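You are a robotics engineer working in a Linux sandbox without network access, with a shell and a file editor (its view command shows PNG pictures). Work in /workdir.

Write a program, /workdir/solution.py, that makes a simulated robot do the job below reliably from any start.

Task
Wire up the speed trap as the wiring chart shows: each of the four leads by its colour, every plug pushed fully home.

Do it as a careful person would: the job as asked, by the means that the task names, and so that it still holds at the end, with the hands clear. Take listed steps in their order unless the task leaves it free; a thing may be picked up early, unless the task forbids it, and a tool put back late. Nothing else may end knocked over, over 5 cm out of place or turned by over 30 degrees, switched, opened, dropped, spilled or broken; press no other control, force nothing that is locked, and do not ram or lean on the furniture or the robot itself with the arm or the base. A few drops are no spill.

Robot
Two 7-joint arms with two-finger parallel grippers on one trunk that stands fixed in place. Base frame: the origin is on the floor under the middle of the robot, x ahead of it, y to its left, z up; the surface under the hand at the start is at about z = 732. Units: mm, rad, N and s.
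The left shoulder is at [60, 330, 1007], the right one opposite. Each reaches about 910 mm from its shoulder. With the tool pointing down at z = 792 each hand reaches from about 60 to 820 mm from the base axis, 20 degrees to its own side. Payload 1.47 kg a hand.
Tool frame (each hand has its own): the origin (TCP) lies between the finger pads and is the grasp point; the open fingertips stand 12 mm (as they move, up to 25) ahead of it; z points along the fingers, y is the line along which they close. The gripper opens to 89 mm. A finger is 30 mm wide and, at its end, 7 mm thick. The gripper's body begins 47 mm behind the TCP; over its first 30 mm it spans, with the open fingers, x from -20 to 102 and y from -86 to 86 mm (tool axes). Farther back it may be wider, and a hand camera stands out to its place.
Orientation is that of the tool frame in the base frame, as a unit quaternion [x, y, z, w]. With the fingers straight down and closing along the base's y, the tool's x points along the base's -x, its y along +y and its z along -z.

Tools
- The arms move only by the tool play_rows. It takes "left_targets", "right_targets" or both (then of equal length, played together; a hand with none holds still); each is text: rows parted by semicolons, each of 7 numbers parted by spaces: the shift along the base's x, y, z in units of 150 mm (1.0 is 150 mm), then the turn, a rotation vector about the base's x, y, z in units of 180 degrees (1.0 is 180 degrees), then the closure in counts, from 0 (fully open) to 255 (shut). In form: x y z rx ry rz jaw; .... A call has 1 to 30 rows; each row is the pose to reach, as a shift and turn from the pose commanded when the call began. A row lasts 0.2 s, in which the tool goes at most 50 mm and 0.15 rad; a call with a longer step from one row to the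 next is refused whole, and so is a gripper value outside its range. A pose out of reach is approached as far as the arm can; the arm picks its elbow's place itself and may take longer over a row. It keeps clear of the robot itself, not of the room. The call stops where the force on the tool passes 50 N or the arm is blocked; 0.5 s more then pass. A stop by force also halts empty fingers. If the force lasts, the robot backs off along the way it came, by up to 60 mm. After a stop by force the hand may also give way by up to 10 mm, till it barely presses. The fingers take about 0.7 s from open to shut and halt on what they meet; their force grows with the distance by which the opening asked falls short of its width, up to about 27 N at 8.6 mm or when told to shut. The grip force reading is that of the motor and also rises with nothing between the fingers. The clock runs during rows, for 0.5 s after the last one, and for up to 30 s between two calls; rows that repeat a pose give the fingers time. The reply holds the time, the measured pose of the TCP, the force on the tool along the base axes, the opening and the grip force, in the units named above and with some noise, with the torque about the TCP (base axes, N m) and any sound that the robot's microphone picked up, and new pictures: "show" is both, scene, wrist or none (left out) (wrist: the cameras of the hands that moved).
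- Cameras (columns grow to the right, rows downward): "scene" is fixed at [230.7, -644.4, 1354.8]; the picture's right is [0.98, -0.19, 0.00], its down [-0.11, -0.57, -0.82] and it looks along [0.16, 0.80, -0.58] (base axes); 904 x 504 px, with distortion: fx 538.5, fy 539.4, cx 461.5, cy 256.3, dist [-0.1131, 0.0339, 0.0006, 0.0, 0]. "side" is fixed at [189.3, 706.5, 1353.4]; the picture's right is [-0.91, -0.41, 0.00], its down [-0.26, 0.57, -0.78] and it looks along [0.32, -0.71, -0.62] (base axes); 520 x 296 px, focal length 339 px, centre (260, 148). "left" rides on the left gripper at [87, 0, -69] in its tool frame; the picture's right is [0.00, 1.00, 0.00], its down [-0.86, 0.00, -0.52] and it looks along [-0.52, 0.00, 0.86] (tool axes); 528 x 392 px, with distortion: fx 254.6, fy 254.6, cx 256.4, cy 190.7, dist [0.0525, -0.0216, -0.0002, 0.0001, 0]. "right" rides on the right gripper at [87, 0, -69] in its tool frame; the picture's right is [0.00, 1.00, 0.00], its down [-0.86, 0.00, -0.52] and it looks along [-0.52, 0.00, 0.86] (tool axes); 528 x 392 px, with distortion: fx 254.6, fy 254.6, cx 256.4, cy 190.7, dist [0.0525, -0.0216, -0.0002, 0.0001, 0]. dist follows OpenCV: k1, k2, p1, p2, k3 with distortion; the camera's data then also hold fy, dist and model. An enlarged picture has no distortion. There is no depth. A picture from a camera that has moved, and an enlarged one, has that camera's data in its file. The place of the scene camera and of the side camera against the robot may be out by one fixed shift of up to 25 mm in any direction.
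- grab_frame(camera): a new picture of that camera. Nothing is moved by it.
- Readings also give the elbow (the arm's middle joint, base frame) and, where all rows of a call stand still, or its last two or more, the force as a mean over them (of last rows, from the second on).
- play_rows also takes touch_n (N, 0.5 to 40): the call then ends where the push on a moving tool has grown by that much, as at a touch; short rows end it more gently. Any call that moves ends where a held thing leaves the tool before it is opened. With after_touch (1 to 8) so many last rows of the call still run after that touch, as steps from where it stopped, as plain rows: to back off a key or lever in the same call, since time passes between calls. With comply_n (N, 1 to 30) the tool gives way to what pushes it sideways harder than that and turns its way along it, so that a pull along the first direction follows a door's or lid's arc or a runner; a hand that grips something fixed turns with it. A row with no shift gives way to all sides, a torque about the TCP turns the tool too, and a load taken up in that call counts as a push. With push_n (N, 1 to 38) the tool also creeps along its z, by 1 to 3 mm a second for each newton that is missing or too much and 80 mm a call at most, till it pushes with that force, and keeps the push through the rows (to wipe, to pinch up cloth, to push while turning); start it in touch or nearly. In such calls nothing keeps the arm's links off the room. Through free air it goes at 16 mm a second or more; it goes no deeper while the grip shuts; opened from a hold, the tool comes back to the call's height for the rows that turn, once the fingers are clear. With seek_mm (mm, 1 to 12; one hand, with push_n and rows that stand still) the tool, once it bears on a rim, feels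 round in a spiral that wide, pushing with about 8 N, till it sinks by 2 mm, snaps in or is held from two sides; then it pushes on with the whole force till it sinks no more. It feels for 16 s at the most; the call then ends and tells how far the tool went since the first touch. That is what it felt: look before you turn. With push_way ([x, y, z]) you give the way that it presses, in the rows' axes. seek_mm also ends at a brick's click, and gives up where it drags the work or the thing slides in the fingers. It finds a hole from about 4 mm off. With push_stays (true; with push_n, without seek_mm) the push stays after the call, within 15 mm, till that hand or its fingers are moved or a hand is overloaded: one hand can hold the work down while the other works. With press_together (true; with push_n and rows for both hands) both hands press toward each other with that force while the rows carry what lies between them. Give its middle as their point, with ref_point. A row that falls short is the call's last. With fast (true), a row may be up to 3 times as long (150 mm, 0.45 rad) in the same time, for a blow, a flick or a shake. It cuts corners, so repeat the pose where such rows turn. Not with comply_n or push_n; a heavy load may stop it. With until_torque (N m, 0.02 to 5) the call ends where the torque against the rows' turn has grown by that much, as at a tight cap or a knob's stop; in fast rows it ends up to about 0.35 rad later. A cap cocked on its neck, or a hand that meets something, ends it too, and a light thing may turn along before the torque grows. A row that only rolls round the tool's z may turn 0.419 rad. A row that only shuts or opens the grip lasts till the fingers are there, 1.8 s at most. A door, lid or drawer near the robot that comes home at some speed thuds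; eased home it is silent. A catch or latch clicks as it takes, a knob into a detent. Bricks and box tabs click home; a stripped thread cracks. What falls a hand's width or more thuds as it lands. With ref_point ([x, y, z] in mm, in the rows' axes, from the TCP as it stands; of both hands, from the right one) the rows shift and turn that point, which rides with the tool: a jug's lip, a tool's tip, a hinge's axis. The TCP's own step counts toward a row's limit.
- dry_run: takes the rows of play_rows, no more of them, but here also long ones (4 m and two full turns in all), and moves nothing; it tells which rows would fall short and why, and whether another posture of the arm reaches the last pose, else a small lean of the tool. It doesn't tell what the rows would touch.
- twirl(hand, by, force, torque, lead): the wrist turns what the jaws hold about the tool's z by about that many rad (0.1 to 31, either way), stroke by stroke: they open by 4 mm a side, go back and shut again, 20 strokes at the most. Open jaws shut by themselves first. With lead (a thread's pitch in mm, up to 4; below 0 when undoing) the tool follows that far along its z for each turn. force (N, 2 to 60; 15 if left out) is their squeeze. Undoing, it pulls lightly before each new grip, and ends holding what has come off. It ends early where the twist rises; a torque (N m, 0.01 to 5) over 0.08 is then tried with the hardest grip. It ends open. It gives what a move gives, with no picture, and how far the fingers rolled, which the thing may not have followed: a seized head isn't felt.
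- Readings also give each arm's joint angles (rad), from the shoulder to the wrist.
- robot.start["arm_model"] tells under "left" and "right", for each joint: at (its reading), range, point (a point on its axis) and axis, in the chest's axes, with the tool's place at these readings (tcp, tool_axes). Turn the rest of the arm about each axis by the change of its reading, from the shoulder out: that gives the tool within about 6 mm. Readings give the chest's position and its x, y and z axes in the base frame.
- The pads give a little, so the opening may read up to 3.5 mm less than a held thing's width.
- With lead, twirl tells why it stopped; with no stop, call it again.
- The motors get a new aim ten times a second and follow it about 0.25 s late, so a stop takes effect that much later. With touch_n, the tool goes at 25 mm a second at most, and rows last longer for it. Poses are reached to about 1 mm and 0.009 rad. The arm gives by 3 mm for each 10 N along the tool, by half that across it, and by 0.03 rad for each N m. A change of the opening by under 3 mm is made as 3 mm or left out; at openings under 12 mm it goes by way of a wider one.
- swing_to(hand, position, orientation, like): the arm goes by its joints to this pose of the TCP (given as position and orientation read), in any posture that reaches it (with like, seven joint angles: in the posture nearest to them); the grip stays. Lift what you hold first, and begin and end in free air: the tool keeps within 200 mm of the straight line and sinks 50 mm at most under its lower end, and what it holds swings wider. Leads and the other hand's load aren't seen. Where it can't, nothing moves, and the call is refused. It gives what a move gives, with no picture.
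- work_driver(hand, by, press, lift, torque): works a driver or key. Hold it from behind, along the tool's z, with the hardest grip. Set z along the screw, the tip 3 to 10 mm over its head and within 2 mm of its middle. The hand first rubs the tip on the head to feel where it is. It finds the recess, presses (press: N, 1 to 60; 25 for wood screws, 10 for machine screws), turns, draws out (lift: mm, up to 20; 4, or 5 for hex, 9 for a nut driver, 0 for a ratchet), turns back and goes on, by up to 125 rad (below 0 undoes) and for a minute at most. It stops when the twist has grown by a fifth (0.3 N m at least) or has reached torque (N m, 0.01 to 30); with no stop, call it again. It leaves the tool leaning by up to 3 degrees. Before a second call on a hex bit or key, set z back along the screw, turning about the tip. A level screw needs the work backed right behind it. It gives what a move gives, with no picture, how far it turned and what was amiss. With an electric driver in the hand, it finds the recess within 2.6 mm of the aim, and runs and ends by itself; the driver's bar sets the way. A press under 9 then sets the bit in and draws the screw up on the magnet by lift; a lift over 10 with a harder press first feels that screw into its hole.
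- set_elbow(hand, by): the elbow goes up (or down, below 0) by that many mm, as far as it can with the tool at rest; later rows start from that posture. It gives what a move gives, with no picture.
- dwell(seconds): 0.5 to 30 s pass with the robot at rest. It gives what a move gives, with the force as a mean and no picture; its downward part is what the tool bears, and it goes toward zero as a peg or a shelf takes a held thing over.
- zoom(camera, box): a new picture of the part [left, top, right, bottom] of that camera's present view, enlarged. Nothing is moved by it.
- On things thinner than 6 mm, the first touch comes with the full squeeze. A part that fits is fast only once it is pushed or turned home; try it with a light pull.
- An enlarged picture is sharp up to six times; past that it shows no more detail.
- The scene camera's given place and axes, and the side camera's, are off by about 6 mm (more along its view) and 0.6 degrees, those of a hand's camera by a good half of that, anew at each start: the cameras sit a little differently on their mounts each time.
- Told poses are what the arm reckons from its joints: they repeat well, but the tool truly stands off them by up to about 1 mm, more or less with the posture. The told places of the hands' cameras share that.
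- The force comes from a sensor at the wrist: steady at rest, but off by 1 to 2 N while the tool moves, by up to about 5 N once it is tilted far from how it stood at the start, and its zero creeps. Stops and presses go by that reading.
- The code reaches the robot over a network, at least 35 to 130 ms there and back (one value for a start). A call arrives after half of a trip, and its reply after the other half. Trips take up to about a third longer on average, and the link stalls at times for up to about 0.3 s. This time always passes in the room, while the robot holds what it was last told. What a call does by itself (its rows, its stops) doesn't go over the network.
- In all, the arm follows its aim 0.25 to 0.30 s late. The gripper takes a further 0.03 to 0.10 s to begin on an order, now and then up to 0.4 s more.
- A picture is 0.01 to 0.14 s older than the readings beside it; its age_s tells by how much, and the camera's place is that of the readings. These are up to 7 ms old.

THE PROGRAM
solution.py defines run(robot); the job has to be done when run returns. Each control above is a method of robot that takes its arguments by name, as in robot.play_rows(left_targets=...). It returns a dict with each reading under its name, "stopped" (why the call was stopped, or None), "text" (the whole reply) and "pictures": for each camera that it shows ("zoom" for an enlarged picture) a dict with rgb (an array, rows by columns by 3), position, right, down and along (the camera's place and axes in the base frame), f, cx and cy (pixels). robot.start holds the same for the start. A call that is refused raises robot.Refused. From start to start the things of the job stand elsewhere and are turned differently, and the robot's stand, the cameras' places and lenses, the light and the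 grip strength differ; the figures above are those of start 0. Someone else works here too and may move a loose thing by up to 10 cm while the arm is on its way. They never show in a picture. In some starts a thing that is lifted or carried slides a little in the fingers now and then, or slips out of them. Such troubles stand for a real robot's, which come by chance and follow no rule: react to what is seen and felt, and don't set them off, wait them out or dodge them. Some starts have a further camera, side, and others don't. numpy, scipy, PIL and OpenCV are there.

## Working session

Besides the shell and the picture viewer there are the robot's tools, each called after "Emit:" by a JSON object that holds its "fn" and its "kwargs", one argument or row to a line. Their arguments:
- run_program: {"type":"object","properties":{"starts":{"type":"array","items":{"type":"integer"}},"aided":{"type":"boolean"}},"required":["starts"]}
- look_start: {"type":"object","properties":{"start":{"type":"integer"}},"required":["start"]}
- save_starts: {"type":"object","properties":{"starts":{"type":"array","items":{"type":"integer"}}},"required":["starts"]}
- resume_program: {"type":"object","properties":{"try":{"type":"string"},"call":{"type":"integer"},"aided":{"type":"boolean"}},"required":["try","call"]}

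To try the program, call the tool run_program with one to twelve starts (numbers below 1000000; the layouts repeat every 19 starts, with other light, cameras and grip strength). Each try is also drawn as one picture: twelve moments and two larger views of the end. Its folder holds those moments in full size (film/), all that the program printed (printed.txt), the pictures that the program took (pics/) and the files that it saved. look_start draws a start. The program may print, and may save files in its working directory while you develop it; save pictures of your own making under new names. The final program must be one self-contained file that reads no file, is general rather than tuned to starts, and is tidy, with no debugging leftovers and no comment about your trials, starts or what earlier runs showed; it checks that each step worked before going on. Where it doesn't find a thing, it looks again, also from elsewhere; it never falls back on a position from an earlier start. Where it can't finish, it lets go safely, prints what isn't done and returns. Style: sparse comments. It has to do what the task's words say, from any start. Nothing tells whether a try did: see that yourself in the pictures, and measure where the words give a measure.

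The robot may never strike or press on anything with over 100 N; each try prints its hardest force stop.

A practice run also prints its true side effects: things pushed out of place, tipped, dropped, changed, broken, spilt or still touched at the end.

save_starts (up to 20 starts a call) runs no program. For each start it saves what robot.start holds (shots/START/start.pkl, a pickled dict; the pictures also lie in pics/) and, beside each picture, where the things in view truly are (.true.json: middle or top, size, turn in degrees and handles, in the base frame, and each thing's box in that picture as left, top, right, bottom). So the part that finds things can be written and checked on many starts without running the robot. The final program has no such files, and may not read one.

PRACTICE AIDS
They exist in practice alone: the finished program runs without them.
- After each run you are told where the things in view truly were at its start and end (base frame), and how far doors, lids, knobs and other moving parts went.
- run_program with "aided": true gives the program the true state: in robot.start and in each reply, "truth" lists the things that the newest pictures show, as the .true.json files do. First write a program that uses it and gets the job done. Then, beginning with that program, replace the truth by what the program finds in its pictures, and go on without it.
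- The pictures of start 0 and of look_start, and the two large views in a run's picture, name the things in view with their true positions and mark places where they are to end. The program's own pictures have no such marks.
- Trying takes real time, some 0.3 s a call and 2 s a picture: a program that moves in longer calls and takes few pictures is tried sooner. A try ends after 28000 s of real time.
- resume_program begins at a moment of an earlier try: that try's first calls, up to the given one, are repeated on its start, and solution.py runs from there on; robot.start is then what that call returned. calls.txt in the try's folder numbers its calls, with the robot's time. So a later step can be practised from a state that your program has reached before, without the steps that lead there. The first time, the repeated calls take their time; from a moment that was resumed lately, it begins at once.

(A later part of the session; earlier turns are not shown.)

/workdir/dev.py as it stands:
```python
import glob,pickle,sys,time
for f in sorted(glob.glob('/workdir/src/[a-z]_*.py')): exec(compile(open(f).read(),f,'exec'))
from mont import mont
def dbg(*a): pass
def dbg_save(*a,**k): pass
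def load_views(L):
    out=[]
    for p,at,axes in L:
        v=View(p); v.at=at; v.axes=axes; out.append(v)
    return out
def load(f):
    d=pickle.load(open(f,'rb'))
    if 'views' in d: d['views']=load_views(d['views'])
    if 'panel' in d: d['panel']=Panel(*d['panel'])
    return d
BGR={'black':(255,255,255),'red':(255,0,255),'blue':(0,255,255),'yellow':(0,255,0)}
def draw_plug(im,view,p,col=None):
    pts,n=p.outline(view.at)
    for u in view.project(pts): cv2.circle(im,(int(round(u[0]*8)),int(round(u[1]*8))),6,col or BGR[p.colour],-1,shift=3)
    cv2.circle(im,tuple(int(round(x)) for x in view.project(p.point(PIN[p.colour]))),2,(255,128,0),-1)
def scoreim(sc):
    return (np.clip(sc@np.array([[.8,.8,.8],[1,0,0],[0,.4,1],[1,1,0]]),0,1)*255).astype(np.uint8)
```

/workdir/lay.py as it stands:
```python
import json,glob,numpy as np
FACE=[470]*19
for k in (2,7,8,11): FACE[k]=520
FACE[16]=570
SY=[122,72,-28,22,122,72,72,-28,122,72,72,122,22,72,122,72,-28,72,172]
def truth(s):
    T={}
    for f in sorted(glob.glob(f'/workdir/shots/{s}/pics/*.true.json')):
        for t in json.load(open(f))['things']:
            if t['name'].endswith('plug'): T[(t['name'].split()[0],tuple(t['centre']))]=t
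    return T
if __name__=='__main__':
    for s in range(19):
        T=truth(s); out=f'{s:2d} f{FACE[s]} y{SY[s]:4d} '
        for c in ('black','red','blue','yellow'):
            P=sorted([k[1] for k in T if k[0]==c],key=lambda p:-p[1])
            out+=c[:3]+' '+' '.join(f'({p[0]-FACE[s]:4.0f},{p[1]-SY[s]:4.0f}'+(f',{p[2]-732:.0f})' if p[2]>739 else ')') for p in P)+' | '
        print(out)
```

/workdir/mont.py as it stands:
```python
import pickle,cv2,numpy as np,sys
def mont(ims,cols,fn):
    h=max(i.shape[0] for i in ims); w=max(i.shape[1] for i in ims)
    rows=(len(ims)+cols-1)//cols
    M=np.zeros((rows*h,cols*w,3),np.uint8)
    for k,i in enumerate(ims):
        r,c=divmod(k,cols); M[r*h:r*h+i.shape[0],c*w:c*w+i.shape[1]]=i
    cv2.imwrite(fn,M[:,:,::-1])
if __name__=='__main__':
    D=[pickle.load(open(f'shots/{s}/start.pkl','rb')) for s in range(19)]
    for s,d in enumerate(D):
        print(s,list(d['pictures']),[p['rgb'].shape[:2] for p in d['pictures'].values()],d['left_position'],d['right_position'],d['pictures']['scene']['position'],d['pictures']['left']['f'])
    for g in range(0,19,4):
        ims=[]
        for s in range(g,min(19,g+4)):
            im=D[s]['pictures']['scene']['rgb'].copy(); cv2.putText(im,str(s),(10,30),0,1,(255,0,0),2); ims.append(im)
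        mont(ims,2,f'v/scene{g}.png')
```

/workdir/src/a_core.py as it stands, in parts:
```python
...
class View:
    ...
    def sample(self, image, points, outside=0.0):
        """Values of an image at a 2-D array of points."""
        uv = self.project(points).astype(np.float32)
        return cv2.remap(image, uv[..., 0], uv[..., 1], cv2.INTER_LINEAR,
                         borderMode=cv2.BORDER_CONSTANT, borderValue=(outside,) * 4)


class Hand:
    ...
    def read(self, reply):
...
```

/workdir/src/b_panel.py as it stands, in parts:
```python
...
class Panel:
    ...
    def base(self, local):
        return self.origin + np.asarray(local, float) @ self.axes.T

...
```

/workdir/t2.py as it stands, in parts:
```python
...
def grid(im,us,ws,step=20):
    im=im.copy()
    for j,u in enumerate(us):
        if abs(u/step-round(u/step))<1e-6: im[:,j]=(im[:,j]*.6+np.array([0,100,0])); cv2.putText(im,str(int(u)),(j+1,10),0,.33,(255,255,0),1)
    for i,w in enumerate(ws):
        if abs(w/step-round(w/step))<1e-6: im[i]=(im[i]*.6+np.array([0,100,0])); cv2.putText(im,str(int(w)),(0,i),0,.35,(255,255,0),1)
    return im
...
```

Emit:
{"fn": "run_program", "kwargs": {
  "starts": [0,1,2,8,9,10,11,12,14,16,17,18]
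}}

```text
start 0: the program ran to its end; ended at 39 s after 36 calls; force stops 0; side effects: none; picture: runs/008_start0/film.png
truly, at the start (base frame, mm): yellow lead middle [226.0, 54.0, 735.0]; yellow plug middle [222.0, 282.0, 738.0], turned 8.0 degrees; yellow plug middle [231.0, -174.0, 738.0], turned 20.0 degrees; blue lead middle [354.0, 22.0, 735.0]; blue plug middle [330.0, 257.0, 738.0], turned 11.0 degrees; blue plug middle [378.0, -213.0, 738.0], turned 12.0 degrees; red lead middle [324.0, 23.0, 735.0]; red plug middle [318.0, 178.0, 738.0], turned 177.0 degrees; red plug middle [331.0, -133.0, 738.0], turned 107.0 degrees; black lead middle [414.0, 101.0, 735.0]; black plug middle [434.0, 255.0, 738.0], turned 145.0 degrees; black plug middle [393.0, -54.0, 738.0], turned 19.0 degrees
truly, at the end (base frame, mm): yellow lead middle [226.0, 54.0, 735.0]; yellow plug middle [222.0, 282.0, 738.0], turned 8.0 degrees; yellow plug middle [231.0, -174.0, 738.0], turned 20.0 degrees; blue lead middle [354.0, 22.0, 735.0]; blue plug middle [330.0, 257.0, 738.0], turned 11.0 degrees; blue plug middle [378.0, -213.0, 738.0], turned 12.0 degrees; red lead middle [324.0, 23.0, 735.0]; red plug middle [318.0, 178.0, 738.0], turned 177.0 degrees; red plug middle [331.0, -133.0, 738.0], turned 107.0 degrees; black lead middle [414.0, 101.0, 735.0]; black plug middle [434.0, 255.0, 738.0], turned 145.0 degrees; black plug middle [393.0, -54.0, 738.0], turned 19.0 degrees; new coil middle [360.0, -400.0, 755.0], turned -82.0 degrees; scrap tray middle [500.0, -400.0, 746.0], turned -90.0 degrees; wiring chart middle [784.0, 40.0, 923.0], turned -90.0 degrees

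start 1: the program ran to its end; ended at 39 s after 36 calls; force stops 0; side effects: none; picture: runs/008_start1/film.png
truly, at the start (base frame, mm): yellow lead middle [357.0, -32.0, 735.0]; yellow plug middle [329.0, 193.0, 738.0], turned 17.0 degrees; yellow plug middle [345.0, -257.0, 738.0], turned 0.0 degrees; blue lead middle [413.0, -122.0, 735.0]; blue plug middle [408.0, 113.0, 738.0], turned 9.0 degrees; blue plug middle [418.0, -359.0, 738.0], turned 44.0 degrees; red lead middle [335.0, -114.0, 735.0]; red plug middle [337.0, 42.0, 738.0], turned 13.0 degrees; red plug middle [329.0, -270.0, 738.0], turned 172.0 degrees; black lead middle [374.0, 98.0, 735.0]; black plug middle [394.0, 252.0, 738.0], turned 172.0 degrees; black plug middle [354.0, -56.0, 738.0], turned -11.0 degrees; new coil middle [360.0, -450.0, 755.0], turned -82.0 degrees; scrap tray middle [500.0, -450.0, 746.0], turned -90.0 degrees; wiring chart middle [785.0, -8.0, 923.0], turned -90.0 degrees
truly, at the end (base frame, mm): yellow lead middle [357.0, -32.0, 735.0]; yellow plug middle [329.0, 193.0, 738.0], turned 17.0 degrees; yellow plug middle [345.0, -257.0, 738.0], turned 0.0 degrees; blue lead middle [413.0, -122.0, 735.0]; blue plug middle [408.0, 113.0, 738.0], turned 9.0 degrees; blue plug middle [418.0, -359.0, 738.0], turned 44.0 degrees; red lead middle [335.0, -114.0, 735.0]; red plug middle [337.0, 42.0, 738.0], turned 13.0 degrees; red plug middle [329.0, -270.0, 738.0], turned 172.0 degrees; black lead middle [374.0, 98.0, 735.0]; black plug middle [394.0, 252.0, 738.0], turned 172.0 degrees; black plug middle [354.0, -56.0, 738.0], turned -11.0 degrees; new coil middle [360.0, -450.0, 755.0], turned -82.0 degrees; scrap tray middle [500.0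, -450.0, 746.0], turned -90.0 degrees; wiring chart middle [785.0, -8.0, 923.0], turned -90.0 degrees

start 2: the program ran to its end; ended at 44 s after 36 calls; force stops 0; side effects: none; picture: runs/008_start2/film.png
truly, at the start (base frame, mm): yellow lead middle [417.0, -201.0, 734.0]; yellow plug middle [460.0, 23.0, 738.0], turned 172.0 degrees; yellow plug middle [376.0, -426.0, 736.0], turned -5.0 degrees; blue lead middle [395.0, -182.0, 736.0]; blue plug middle [381.0, 54.0, 738.0], turned 5.0 degrees; blue plug middle [413.0, -418.0, 737.0], turned -149.0 degrees; red lead middle [406.0, -193.0, 736.0]; red plug middle [343.0, -53.0, 738.0], turned 30.0 degrees; red plug middle [445.0, -343.0, 738.0], turned -171.0 degrees; black lead middle [384.0, -10.0, 735.0]; black plug middle [333.0, 136.0, 738.0], turned 180.0 degrees; black plug middle [435.0, -158.0, 738.0], turned 12.0 degrees; new coil middle [410.0, -550.0, 755.0], turned -82.0 degrees; scrap tray middle [550.0, -550.0, 746.0], turned -90.0 degrees
truly, at the end (base frame, mm): yellow lead middle [417.0, -201.0, 734.0]; yellow plug middle [460.0, 23.0, 738.0], turned 172.0 degrees; yellow plug middle [376.0, -426.0, 736.0], turned -5.0 degrees; blue lead middle [395.0, -182.0, 736.0]; blue plug middle [381.0, 54.0, 738.0], turned 5.0 degrees; blue plug middle [413.0, -418.0, 737.0], turned -149.0 degrees; red lead middle [406.0, -193.0, 736.0]; red plug middle [343.0, -53.0, 738.0], turned 30.0 degrees; red plug middle [445.0, -343.0, 738.0], turned -171.0 degrees; black lead middle [384.0, -10.0, 735.0]; black plug middle [333.0, 136.0, 738.0], turned 180.0 degrees; black plug middle [435.0, -158.0, 738.0], turned 12.0 degrees; new coil middle [410.0, -550.0, 755.0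], turned -82.0 degrees; scrap tray middle [550.0, -550.0, 746.0], turned -90.0 degrees; wiring chart middle [841.0, -106.0, 923.0], turned -90.0 degrees

start 8: the program ran to its end; ended at 44 s after 36 calls; force stops 0; side effects: none; picture: runs/008_start8/film.png
truly, at the start (base frame, mm): yellow lead middle [284.0, 12.0, 735.0]; yellow plug middle [298.0, 240.0, 738.0], turned 3.0 degrees; yellow plug middle [271.0, -216.0, 738.0], turned 16.0 degrees; blue lead middle [390.0, 54.0, 735.0]; blue plug middle [351.0, 287.0, 738.0], turned 15.0 degrees; blue plug middle [429.0, -179.0, 738.0], turned 180.0 degrees; red lead middle [335.0, 51.0, 735.0]; red plug middle [323.0, 204.0, 738.0], turned -167.0 degrees; red plug middle [316.0, -103.0, 738.0], turned -7.0 degrees; black lead middle [488.0, 99.0, 735.0]; black plug middle [480.0, 255.0, 738.0], turned 156.0 degrees; black plug middle [495.0, -56.0, 738.0], turned 29.0 degrees
truly, at the end (base frame, mm): yellow lead middle [284.0, 12.0, 735.0]; yellow plug middle [298.0, 240.0, 738.0], turned 3.0 degrees; yellow plug middle [271.0, -216.0, 738.0], turned 16.0 degrees; blue lead middle [390.0, 54.0, 735.0]; blue plug middle [351.0, 287.0, 738.0], turned 15.0 degrees; blue plug middle [429.0, -179.0, 738.0], turned 180.0 degrees; red lead middle [335.0, 51.0, 735.0]; red plug middle [323.0, 204.0, 738.0], turned -167.0 degrees; red plug middle [316.0, -103.0, 738.0], turned -7.0 degrees; black lead middle [488.0, 99.0, 735.0]; black plug middle [480.0, 255.0, 738.0], turned 156.0 degrees; black plug middle [495.0, -56.0, 738.0], turned 29.0 degrees; new coil middle [410.0, -400.0, 755.0], turned -82.0 degrees; scrap tray middle [550.0, -400.0, 746.0], turned -90.0 degrees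; wiring chart middle [833.0, 31.0, 923.0], turned -89.0 degrees

start 9: the program ran to its end; ended at 42 s after 36 calls; force stops 0; side effects: none; picture: runs/008_start9/film.png
truly, at the start (base frame, mm): yellow lead middle [364.0, -123.0, 735.0]; yellow plug middle [394.0, 99.0, 738.0], turned 176.0 degrees; yellow plug middle [331.0, -347.0, 738.0], turned -13.0 degrees; blue lead middle [365.0, -63.0, 735.0]; blue plug middle [316.0, 167.0, 738.0], turned 15.0 degrees; blue plug middle [415.0, -294.0, 738.0], turned 162.0 degrees; red lead middle [363.0, -94.0, 736.0]; red plug middle [444.0, 37.0, 738.0], turned 150.0 degrees; red plug middle [320.0, -239.0, 738.0], turned 0.0 degrees; black lead middle [413.0, 23.0, 736.0]; black plug middle [438.0, 177.0, 738.0], turned -10.0 degrees; black plug middle [403.0, -132.0, 738.0], turned 178.0 degrees; new coil middle [360.0, -450.0, 755.0], turned -82.0 degrees; wiring chart middle [782.0, -14.0, 923.0], turned -89.0 degrees; scrap tray middle [500.0, -450.0, 746.0], turned -90.0 degrees
truly, at the end (base frame, mm): yellow lead middle [364.0, -123.0, 735.0]; yellow plug middle [394.0, 99.0, 738.0], turned 176.0 degrees; yellow plug middle [331.0, -347.0, 738.0], turned -13.0 degrees; blue lead middle [365.0, -63.0, 735.0]; blue plug middle [316.0, 167.0, 738.0], turned 15.0 degrees; blue plug middle [415.0, -294.0, 738.0], turned 162.0 degrees; red lead middle [363.0, -94.0, 736.0]; red plug middle [444.0, 37.0, 738.0], turned 150.0 degrees; red plug middle [320.0, -239.0, 738.0], turned 0.0 degrees; black lead middle [413.0, 23.0, 736.0]; black plug middle [438.0, 177.0, 738.0], turned -10.0 degrees; black plug middle [403.0, -132.0, 738.0], turned 178.0 degrees; new coil middle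 [360.0, -450.0, 755.0], turned -82.0 degrees; scrap tray middle [500.0, -450.0, 746.0], turned -90.0 degrees; wiring chart middle [782.0, -14.0, 923.0], turned -89.0 degrees

start 10: the program ran to its end; ended at 41 s after 36 calls; force stops 0; side effects: none; picture: runs/008_start10/film.png
truly, at the start (base frame, mm): yellow lead middle [345.0, -73.0, 735.0]; yellow plug middle [356.0, 155.0, 738.0], turned 6.0 degrees; yellow plug middle [334.0, -301.0, 738.0], turned 17.0 degrees; blue lead middle [275.0, -72.0, 735.0]; blue plug middle [292.0, 163.0, 738.0], turned 4.0 degrees; blue plug middle [258.0, -308.0, 738.0], turned 13.0 degrees; red lead middle [422.0, -20.0, 735.0]; red plug middle [430.0, 135.0, 738.0], turned 172.0 degrees; red plug middle [413.0, -176.0, 738.0], turned 98.0 degrees; black lead middle [396.0, 85.0, 735.0]; black plug middle [386.0, 240.0, 738.0], turned 157.0 degrees; black plug middle [407.0, -71.0, 738.0], turned 28.0 degrees; wiring chart middle [780.0, -6.0, 923.0], turned -90.0 degrees; new coil middle [360.0, -450.0, 755.0], turned -82.0 degrees; scrap tray middle [500.0, -450.0, 746.0], turned -90.0 degrees
truly, at the end (base frame, mm): yellow lead middle [345.0, -73.0, 735.0]; yellow plug middle [356.0, 155.0, 738.0], turned 6.0 degrees; yellow plug middle [334.0, -301.0, 738.0], turned 17.0 degrees; blue lead middle [275.0, -72.0, 735.0]; blue plug middle [292.0, 163.0, 738.0], turned 4.0 degrees; blue plug middle [258.0, -308.0, 738.0], turned 13.0 degrees; red lead middle [422.0, -20.0, 735.0]; red plug middle [430.0, 135.0, 738.0], turned 172.0 degrees; red plug middle [413.0, -176.0, 738.0], turned 98.0 degrees; black lead middle [396.0, 85.0, 735.0]; black plug middle [386.0, 240.0, 738.0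], turned 157.0 degrees; black plug middle [407.0, -71.0, 738.0], turned 28.0 degrees; new coil middle [360.0, -450.0, 755.0], turned -82.0 degrees; scrap tray middle [500.0, -450.0, 746.0], turned -90.0 degrees; wiring chart middle [780.0, -6.0, 923.0], turned -90.0 degrees

start 11: the program ran to its end; ended at 40 s after 36 calls; force stops 0; side effects: none; picture: runs/008_start11/film.png
truly, at the start (base frame, mm): yellow lead middle [414.0, 40.0, 736.0]; yellow plug middle [390.0, 266.0, 738.0], turned 5.0 degrees; yellow plug middle [434.0, -186.0, 738.0], turned -176.0 degrees; blue lead middle [333.0, 63.0, 735.0]; blue plug middle [348.0, 298.0, 738.0], turned 2.0 degrees; blue plug middle [318.0, -173.0, 738.0], turned 4.0 degrees; red lead middle [414.0, 18.0, 735.0]; red plug middle [460.0, 166.0, 738.0], turned 168.0 degrees; red plug middle [370.0, -131.0, 738.0], turned 6.0 degrees; black lead middle [482.0, 147.0, 735.0]; black plug middle [446.0, 300.0, 738.0], turned -178.0 degrees; black plug middle [492.0, -8.0, 738.0], turned 15.0 degrees; new coil middle [410.0, -400.0, 755.0], turned -82.0 degrees; scrap tray middle [550.0, -400.0, 746.0], turned -90.0 degrees
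truly, at the end (base frame, mm): yellow lead middle [414.0, 40.0, 736.0]; yellow plug middle [390.0, 266.0, 738.0], turned 5.0 degrees; yellow plug middle [434.0, -186.0, 738.0], turned -176.0 degrees; blue lead middle [333.0, 63.0, 735.0]; blue plug middle [348.0, 298.0, 738.0], turned 2.0 degrees; blue plug middle [318.0, -173.0, 738.0], turned 4.0 degrees; red lead middle [414.0, 18.0, 735.0]; red plug middle [460.0, 166.0, 738.0], turned 168.0 degrees; red plug middle [370.0, -131.0, 738.0], turned 6.0 degrees; black lead middle [482.0, 147.0, 735.0]; black plug middle [446.0, 300.0, 738.0], turned -178.0 degrees; black plug middle [492.0, -8.0, 738.0], turned 15.0 degrees; new coil middle [410.0, -400.0, 755.0], turned -82.0 degrees; scrap tray middle [550.0, -400.0, 746.0], turned -90.0 degrees; wiring chart middle [832.0, 32.0, 923.0], turned -90.0 degrees

start 12: the program ran to its end; ended at 40 s after 36 calls; force stops 0; side effects: none; picture: runs/008_start12/film.png
truly, at the start (base frame, mm): yellow lead middle [261.0, -46.0, 735.0]; yellow plug middle [263.0, 181.0, 738.0], turned 6.0 degrees; yellow plug middle [259.0, -275.0, 738.0], turned 18.0 degrees; blue lead middle [304.0, -170.0, 735.0]; blue plug middle [303.0, 66.0, 738.0], turned 6.0 degrees; blue plug middle [304.0, -406.0, 738.0], turned 7.0 degrees; red lead middle [416.0, -222.0, 735.0]; red plug middle [428.0, -67.0, 738.0], turned 175.0 degrees; red plug middle [405.0, -377.0, 738.0], turned 11.0 degrees; black lead middle [383.0, -36.0, 735.0]; black plug middle [369.0, 119.0, 738.0], turned 156.0 degrees; black plug middle [397.0, -191.0, 738.0], turned 54.0 degrees
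truly, at the end (base frame, mm): yellow lead middle [261.0, -46.0, 735.0]; yellow plug middle [263.0, 181.0, 738.0], turned 6.0 degrees; yellow plug middle [259.0, -275.0, 738.0], turned 18.0 degrees; blue lead middle [304.0, -170.0, 735.0]; blue plug middle [303.0, 66.0, 738.0], turned 6.0 degrees; blue plug middle [304.0, -406.0, 738.0], turned 7.0 degrees; red lead middle [416.0, -222.0, 735.0]; red plug middle [428.0, -67.0, 738.0], turned 175.0 degrees; red plug middle [405.0, -377.0, 738.0], turned 11.0 degrees; black lead middle [383.0, -36.0, 735.0]; black plug middle [369.0, 119.0, 738.0], turned 156.0 degrees; black plug middle [397.0, -191.0, 738.0], turned 54.0 degrees; new coil middle [360.0, -500.0, 755.0], turned -82.0 degrees; scrap tray middle [500.0, -500.0, 746.0], turned -90.0 degrees; wiring chart middle [791.0, -50.0, 923.0], turned -89.0 degrees

start 14: the program ran to its end; ended at 42 s after 36 calls; force stops 0; side effects: none; picture: runs/008_start14/film.png
truly, at the start (base frame, mm): yellow lead middle [238.0, 73.0, 735.0]; yellow plug middle [223.0, 300.0, 738.0], turned 10.0 degrees; yellow plug middle [253.0, -155.0, 738.0], turned 23.0 degrees; blue lead middle [336.0, 24.0, 735.0]; blue plug middle [301.0, 257.0, 738.0], turned 14.0 degrees; blue plug middle [372.0, -210.0, 738.0], turned 15.0 degrees; red lead middle [389.0, -73.0, 735.0]; red plug middle [335.0, 73.0, 738.0], turned -165.0 degrees; red plug middle [442.0, -219.0, 738.0], turned 118.0 degrees; black lead middle [406.0, 64.0, 735.0]; black plug middle [385.0, 218.0, 738.0], turned 161.0 degrees; black plug middle [427.0, -90.0, 738.0], turned 32.0 degrees; wiring chart middle [784.0, 40.0, 923.0], turned -90.0 degrees; new coil middle [360.0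, -400.0, 755.0], turned -82.0 degrees; scrap tray middle [500.0, -400.0, 746.0], turned -90.0 degrees
truly, at the end (base frame, mm): yellow lead middle [238.0, 73.0, 735.0]; yellow plug middle [223.0, 300.0, 738.0], turned 10.0 degrees; yellow plug middle [253.0, -155.0, 738.0], turned 23.0 degrees; blue lead middle [336.0, 24.0, 735.0]; blue plug middle [301.0, 257.0, 738.0], turned 14.0 degrees; blue plug middle [372.0, -210.0, 738.0], turned 15.0 degrees; red lead middle [389.0, -73.0, 735.0]; red plug middle [335.0, 73.0, 738.0], turned -165.0 degrees; red plug middle [442.0, -219.0, 738.0], turned 118.0 degrees; black lead middle [406.0, 64.0, 735.0]; black plug middle [385.0, 218.0, 738.0], turned 161.0 degrees; black plug middle [427.0, -90.0, 738.0], turned 32.0 degrees; new coil middle [360.0, -400.0, 755.0], turned -82.0 degrees; scrap tray middle [500.0, -400.0, 746.0], turned -90.0 degrees; wiring chart middle [784.0, 40.0, 923.0], turned -90.0 degrees

start 16: the program ran to its end; ended at 40 s after 36 calls; force stops 0; side effects: none; picture: runs/008_start16/film.png
truly, at the start (base frame, mm): yellow lead middle [342.0, -181.0, 735.0]; yellow plug middle [332.0, 46.0, 738.0], turned 13.0 degrees; yellow plug middle [352.0, -409.0, 738.0], turned 150.0 degrees; blue lead middle [505.0, -207.0, 735.0]; blue plug middle [539.0, 26.0, 738.0], turned 12.0 degrees; blue plug middle [470.0, -440.0, 738.0], turned 4.0 degrees; red lead middle [507.0, -226.0, 737.0]; red plug middle [493.0, -71.0, 738.0], turned 6.0 degrees; red plug middle [507.0, -382.0, 738.0], turned 176.0 degrees; black lead middle [509.0, -51.0, 735.0]; black plug middle [538.0, 102.0, 738.0], turned 140.0 degrees; black plug middle [480.0, -204.0, 738.0],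 turned 107.0 degrees
truly, at the end (base frame, mm): yellow lead middle [342.0, -181.0, 735.0]; yellow plug middle [332.0, 46.0, 738.0], turned 13.0 degrees; yellow plug middle [352.0, -409.0, 738.0], turned 150.0 degrees; blue lead middle [505.0, -207.0, 735.0]; blue plug middle [539.0, 26.0, 738.0], turned 12.0 degrees; blue plug middle [470.0, -440.0, 738.0], turned 4.0 degrees; red lead middle [507.0, -226.0, 737.0]; red plug middle [493.0, -71.0, 738.0], turned 6.0 degrees; red plug middle [507.0, -382.0, 738.0], turned 176.0 degrees; black lead middle [509.0, -51.0, 735.0]; black plug middle [538.0, 102.0, 738.0], turned 140.0 degrees; black plug middle [480.0, -204.0, 738.0], turned 107.0 degrees; new coil middle [460.0, -550.0, 755.0], turned -82.0 degrees; scrap tray middle [600.0, -550.0, 746.0], turned -90.0 degrees; wiring chart middle [884.0, -110.0, 923.0], turned -90.0 degrees

start 17: the program ran to its end; ended at 39 s after 36 calls; force stops 0; side effects: none; picture: runs/008_start17/film.png
truly, at the start (base frame, mm): yellow lead middle [225.0, -1.0, 735.0]; yellow plug middle [223.0, 227.0, 738.0], turned 7.0 degrees; yellow plug middle [227.0, -229.0, 738.0], turned 22.0 degrees; blue lead middle [421.0, -55.0, 735.0]; blue plug middle [444.0, 180.0, 738.0], turned 1.0 degrees; blue plug middle [405.0, -290.0, 738.0], turned -1.0 degrees; red lead middle [397.0, -153.0, 738.0]; red plug middle [459.0, -10.0, 738.0], turned 160.0 degrees; red plug middle [339.0, -297.0, 738.0], turned -22.0 degrees; black lead middle [404.0, 52.0, 736.0]; black plug middle [363.0, 202.0, 738.0], turned 12.0 degrees; black plug middle [459.0, -94.0, 738.0], turned -147.0 degrees
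truly, at the end (base frame, mm): yellow lead middle [225.0, -1.0, 735.0]; yellow plug middle [223.0, 227.0, 738.0], turned 7.0 degrees; yellow plug middle [227.0, -229.0, 738.0], turned 22.0 degrees; blue lead middle [421.0, -55.0, 735.0]; blue plug middle [444.0, 180.0, 738.0], turned 1.0 degrees; blue plug middle [405.0, -290.0, 738.0], turned -1.0 degrees; red lead middle [397.0, -153.0, 738.0]; red plug middle [459.0, -10.0, 738.0], turned 160.0 degrees; red plug middle [339.0, -297.0, 738.0], turned -22.0 degrees; black lead middle [404.0, 52.0, 736.0]; black plug middle [363.0, 202.0, 738.0], turned 12.0 degrees; black plug middle [459.0, -94.0, 738.0], turned -147.0 degrees; new coil middle [360.0, -450.0, 755.0], turned -82.0 degrees; scrap tray middle [500.0, -450.0, 746.0], turned -90.0 degrees; wiring chart middle [786.0, -12.0, 923.0], turned -88.0 degrees

start 18: the program ran to its end; ended at 43 s after 36 calls; force stops 0; side effects: none; picture: runs/008_start18/film.png
truly, at the start (base frame, mm): yellow lead middle [228.0, 80.0, 735.0]; yellow plug middle [219.0, 308.0, 738.0], turned 9.0 degrees; yellow plug middle [238.0, -148.0, 738.0], turned 21.0 degrees; blue lead middle [394.0, 5.0, 737.0]; blue plug middle [442.0, 234.0, 738.0], turned -2.0 degrees; blue plug middle [344.0, -225.0, 737.0], turned -160.0 degrees; red lead middle [387.0, 32.0, 735.0]; red plug middle [343.0, 181.0, 738.0], turned -169.0 degrees; red plug middle [432.0, -118.0, 738.0], turned 27.0 degrees; black lead middle [421.0, 161.0, 735.0]; black plug middle [397.0, 314.0, 738.0], turned 32.0 degrees; black plug middle [438.0, 6.0, 738.0], turned 169.0 degrees
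truly, at the end (base frame, mm): yellow lead middle [228.0, 80.0, 735.0]; yellow plug middle [219.0, 308.0, 738.0], turned 9.0 degrees; yellow plug middle [238.0, -148.0, 738.0], turned 21.0 degrees; blue lead middle [394.0, 5.0, 737.0]; blue plug middle [442.0, 234.0, 738.0], turned -2.0 degrees; blue plug middle [344.0, -225.0, 737.0], turned -160.0 degrees; red lead middle [387.0, 32.0, 735.0]; red plug middle [343.0, 181.0, 738.0], turned -169.0 degrees; red plug middle [432.0, -118.0, 738.0], turned 27.0 degrees; black lead middle [421.0, 161.0, 735.0]; black plug middle [397.0, 314.0, 738.0], turned 32.0 degrees; black plug middle [438.0, 6.0, 738.0], turned 169.0 degrees; new coil middle [360.0, -350.0, 755.0], turned -82.0 degrees; scrap tray middle [500.0, -350.0, 746.0], turned -90.0 degrees; wiring chart middle [793.0, 95.0, 923.0], turned -90.0 degrees
```

```bash
cd /workdir && grep -h "off" runs/008_start*/log.txt | awk '{ if ($0 ~ /short|block|stopp/) print }' | head -5; cat > t4.py <<'E'
exec(open('dev.py').read())
ims=[]
for s in (0,1,2,8,9,10,11,12,14,16,17,18):
    d=load(f'runs/008_start{s}/d001_survey.pkl')
    for k in (1,0):
        im=d['views'][k].rgb.copy(); cv2.putText(im,str(s),(5,20),0,.7,(255,0,255),2); ims.append(cv2.resize(im,None,fx=.75,fy=.75,interpolation=cv2.INTER_AREA))
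mont(ims,4,'v/a.png'); print(d['views'][0].rgb.shape,d['views'][0].f)
E
python3 t4.py; tail -8 runs/008_start18/log.txt | cut -c1-200
```

```text
(393, 528, 3) [381.3 381.3]
    r [ 340 -360 1000] off [ 1.8 -0.3  0.3] 0.004 w 88.8 0.1 F [0.1 0.  0.2] j7 -2.904  t 36.3 
    l [ 275.3  180.2 1020.3] off [-0.2  0.1 -0.9] 0.01 w 88.8 0.0 F [ 0.26 -0.19  0.18] j7 -2.358  t 38.5 
    r [ 275.8 -135.1 1020.3] off [-1.1  0.8  0.4] 0.004 w 88.8 0.1 F [-0.15  0.53  0.26] j7 -2.354  t 38.5 
    l [386.9 240.4 991.8] off [0.4 0.1 0.3] 0.007 w 88.8 0.0 F [ 0.09  0.22 -0.07] j7 -2.934  t 41.2 
    r [ 387.6 -195.   991.8] off [-0.3  0.2 -1. ] 0.004 w 88.8 0.0 F [ 0.38 -0.11  0.25] j7 -2.932  t 41.2 
    l [452.9 159.1 974.8] off [-0.3 -0.1  0. ] 0.003 w 88.8 0.2 F [ 0.07 -0.23  0.31] j7 -2.944  t 43.0 
    r [ 453.3 -113.5  974.8] off [-0.5  0.   0.4] 0.004 w 88.8 0.1 F [0.18 0.28 0.53] j7 -2.824  t 43.0 
saved d001_survey
```

View /workdir/v/a.png

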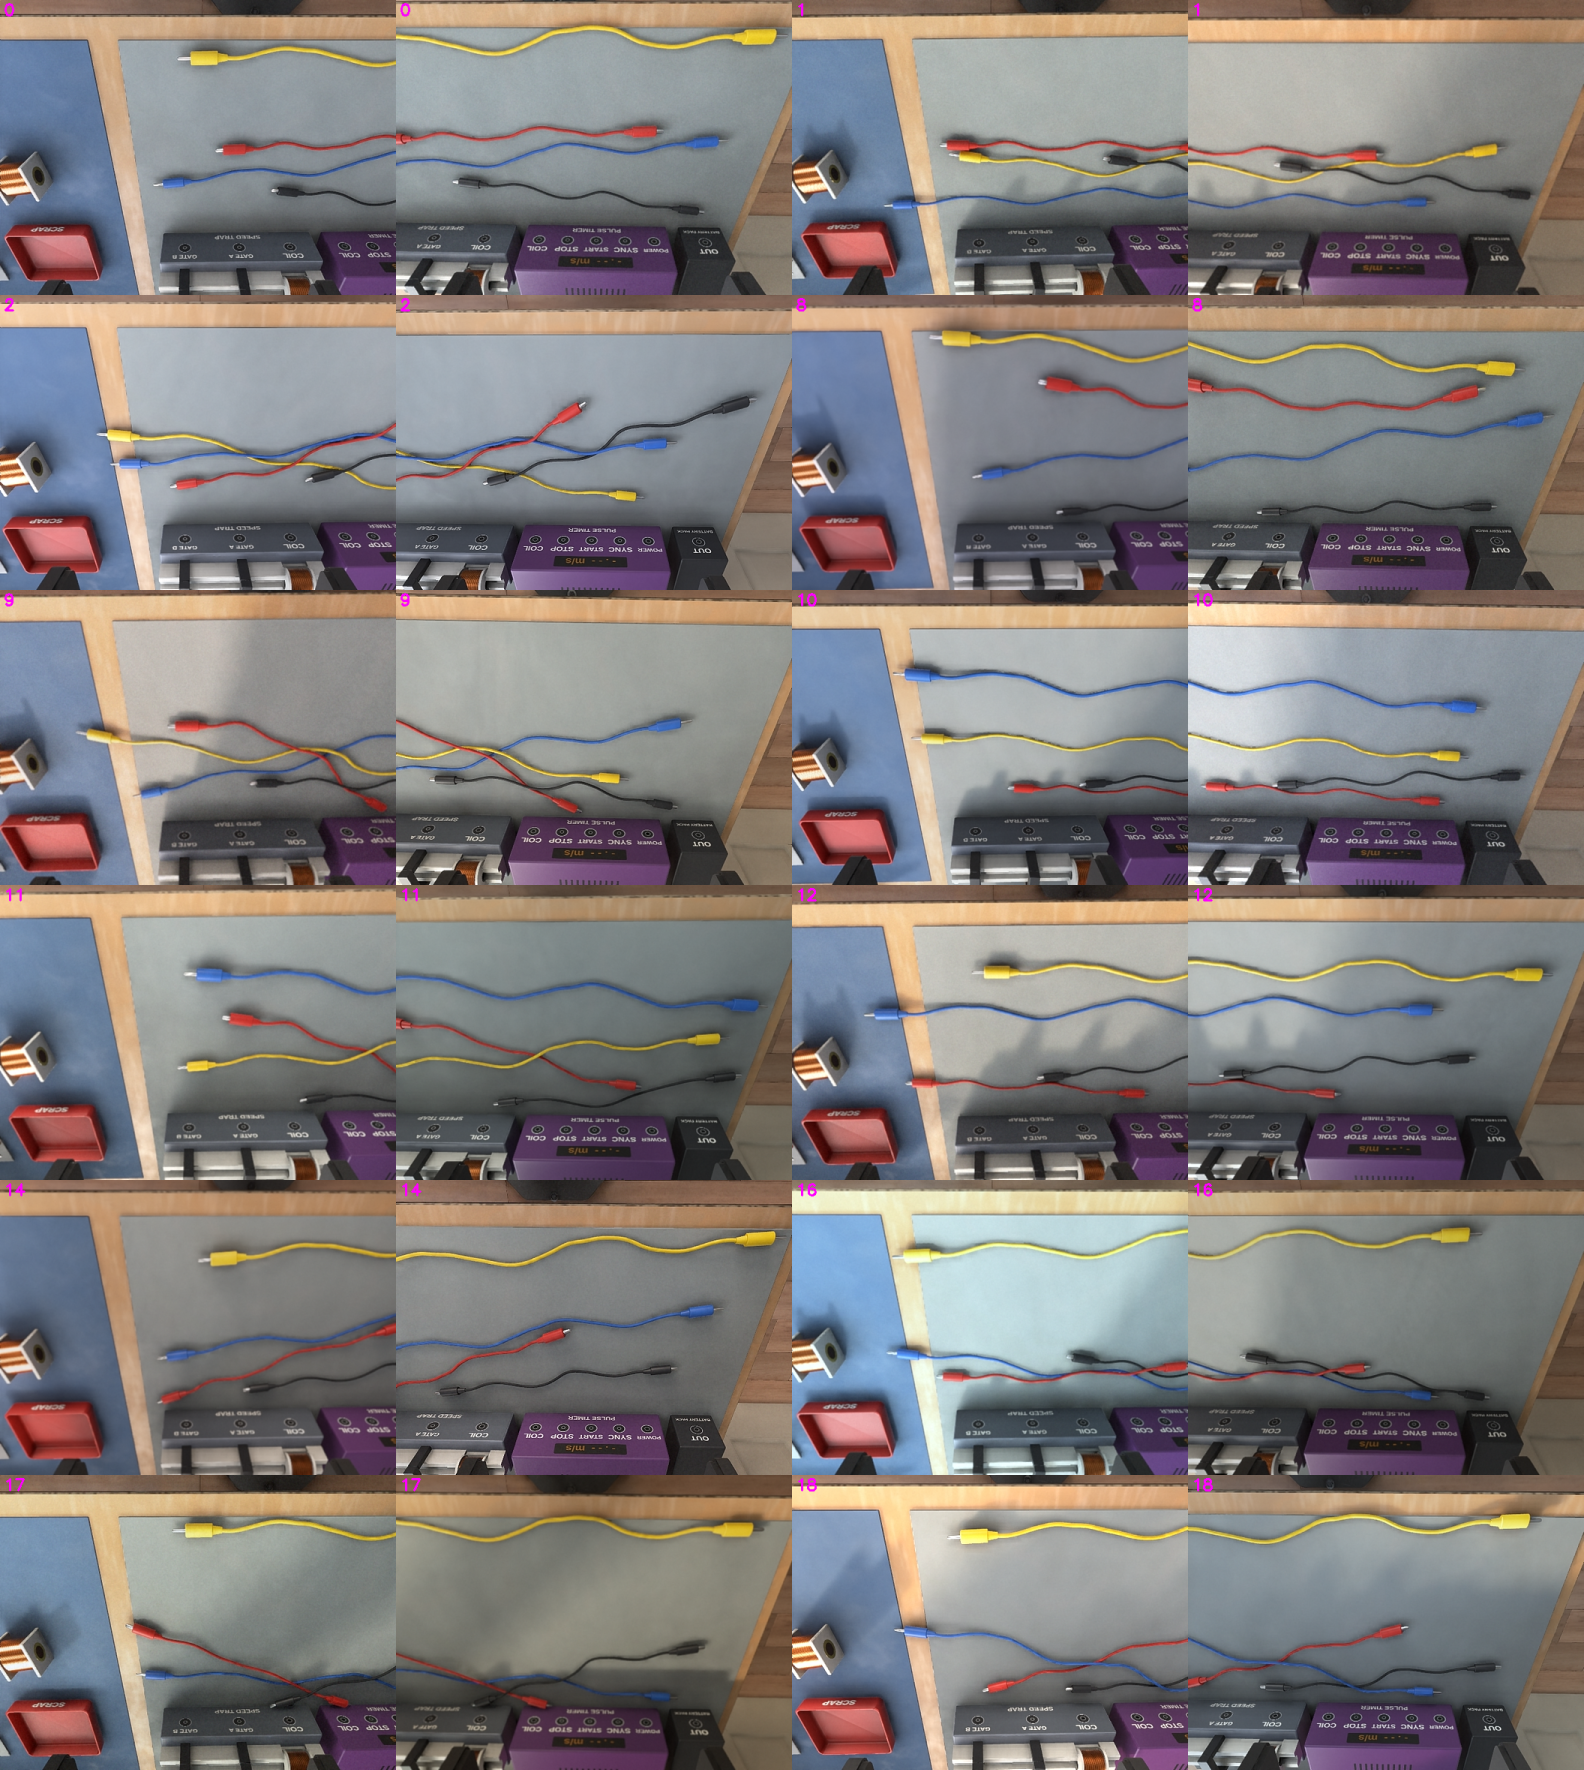

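```bash
cd /workdir && cat > t4.py <<'E'
exec(open('dev.py').read())
import lay
import matplotlib; matplotlib.use('Agg'); import matplotlib.pyplot as plt
fig,ax=plt.subplots(2,2,figsize=(15,13))
for s in (0,1,2,8,9,10,11,12,14,16,17,18):
    d=load(f'runs/008_start{s}/d001_survey.pkl'); P=d['panel']
    T=lay.truth(s)
    for v in d['views']:
        rgb=cv2.GaussianBlur(v.rgb.astype(np.float32),(0,0),0.6)
        def smp(pts):
            c=v.sample(rgb,np.array(pts,float)[None],np.nan)[0]; return c[np.isfinite(c).all(1)]
        mat=np.median(smp(P.base([[x,y,0] for x in range(-230,-60,10) for y in range(-370,180,10)])),0)
        S={}
        for (c,p),t in T.items(): S.setdefault(c,[]).extend(smp([np.add(p,[dx,dy,0]) for dx in (-3,0,3) for dy in (-4,4)]))
        S['tan']=smp(P.base([[-265,y,-2] for y in range(-370,180,60)]))
        S['cyan']=smp(P.base([[x,-450,-2] for x in range(-230,-180,20)]))
        S['gray']=smp(P.base([[x,y,0] for x in (-5,-200) for y in range(-370,180,100)]))
        for c,L in S.items():
            if not len(L): continue
            l=np.log(np.array(L)+10)-np.log(mat+10); r,g,b=l.T
            col={'yellow':'gold'}.get(c,c)
            ax[0,0].scatter(r-g,g-b,c=col,s=3)
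            ax[0,1].scatter(g-b,g,c=col,s=3)
            r,g,b=np.log(np.array(L)+10).T
            ax[1,0].scatter(r-g,g-b,c=col,s=3); ax[1,1].scatter(b-r,b,c=col,s=3)
for a in ax.ravel(): a.grid()
plt.tight_layout(); plt.savefig('v/a.png',dpi=80)
E
python3 t4.py
```

```text
Traceback (most recent call last):
  File "/workdir/t4.py", line 3, in <module>
    import matplotlib; matplotlib.use('Agg'); import matplotlib.pyplot as plt
    ^^^^^^^^^^^^^^^^^
ModuleNotFoundError: No module named 'matplotlib'
```

```bash
cd /workdir && python3 - <<'E'
s=open('t4.py').read()
s=s.replace("import matplotlib; matplotlib.use('Agg'); import matplotlib.pyplot as plt\nfig,ax=plt.subplots(2,2,figsize=(15,13))\n",'''
COL=dict(black=(0,0,0),red=(255,0,0),blue=(0,0,255),yellow=(200,200,0),tan=(200,120,60),cyan=(0,200,200),gray=(140,140,140))
class Ax:
    def __init__(s,x0,x1,y0,y1):
        s.b=(x0,x1,y0,y1); s.im=np.full((520,640,3),255,np.uint8)
        for x in np.arange(np.ceil(x0*5)/5,x1,.2):
            u=int((x-x0)/(x1-x0)*640); s.im[:,u]=220; cv2.putText(s.im,f'{x:.1f}',(u-8,515),0,.35,(0,0,0))
        for y in np.arange(np.ceil(y0*5)/5,y1,.2):
            u=min(519,int(520-(y-y0)/(y1-y0)*520)); s.im[u]=220; cv2.putText(s.im,f'{y:.1f}',(2,u),0,.35,(0,0,0))
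    def scatter(s,X,Y,c,**k):
        x0,x1,y0,y1=s.b
        for x,y in zip(X,Y): cv2.circle(s.im,(int((x-x0)/(x1-x0)*640),int(520-(y-y0)/(y1-y0)*520)),1,COL[c],-1)
ax=np.array([[Ax(-1,1.5,-1,1.6),Ax(-1,1.6,-1.4,1)],[Ax(-1,1.5,-1,1.6),Ax(-1.6,1.6,3,5.7)]])
''').replace("col={'yellow':'gold'}.get(c,c)","col=c").replace("for a in ax.ravel(): a.grid()\nplt.tight_layout(); plt.savefig('v/a.png',dpi=80)","mont([a.im for a in ax.ravel()],2,'v/a.png')").replace(",s=3)",")")
open('t4.py','w').write(s)
E
python3 t4.py
```

```text
(no output)
```

View /workdir/v/a.png

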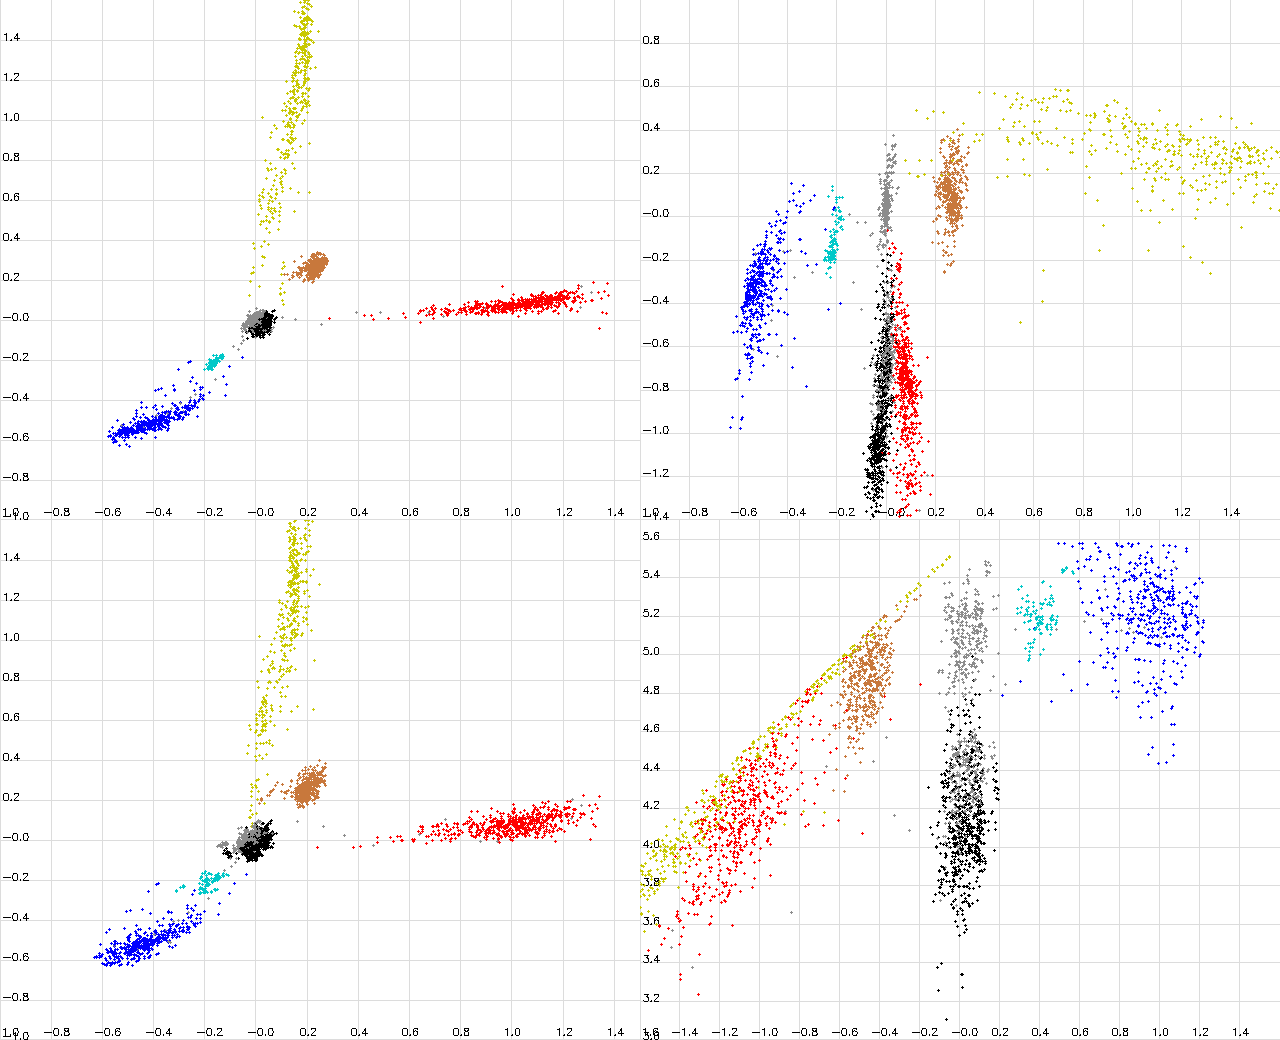

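```bash
cd /workdir && cat > t4.py <<'E'
exec(open('dev.py').read())
ims=[]
for s in (17,11,8,18,16):
    d=load(f'runs/008_start{s}/d001_survey.pkl'); P=d['panel']
    for k in (0,1,2,3,4,5):
        v=d['views'][k]
        X,Y=np.meshgrid(np.arange(-110,0,.6),np.arange(-240,-70,.6),indexing='ij')
        pts=P.base(np.stack([X,Y,0*X+4],-1))
        g=np.log(v.sample(v.rgb,pts).max(-1).astype(np.float32)+10)
        g=np.clip((g-np.median(g[g>3])+1)/1.4,0,1)
        ims.append(np.dstack([g*255]*3).astype(np.uint8))
mont(ims,6,'v/a.png')
E
python3 t4.py
```

```text
(no output)
```

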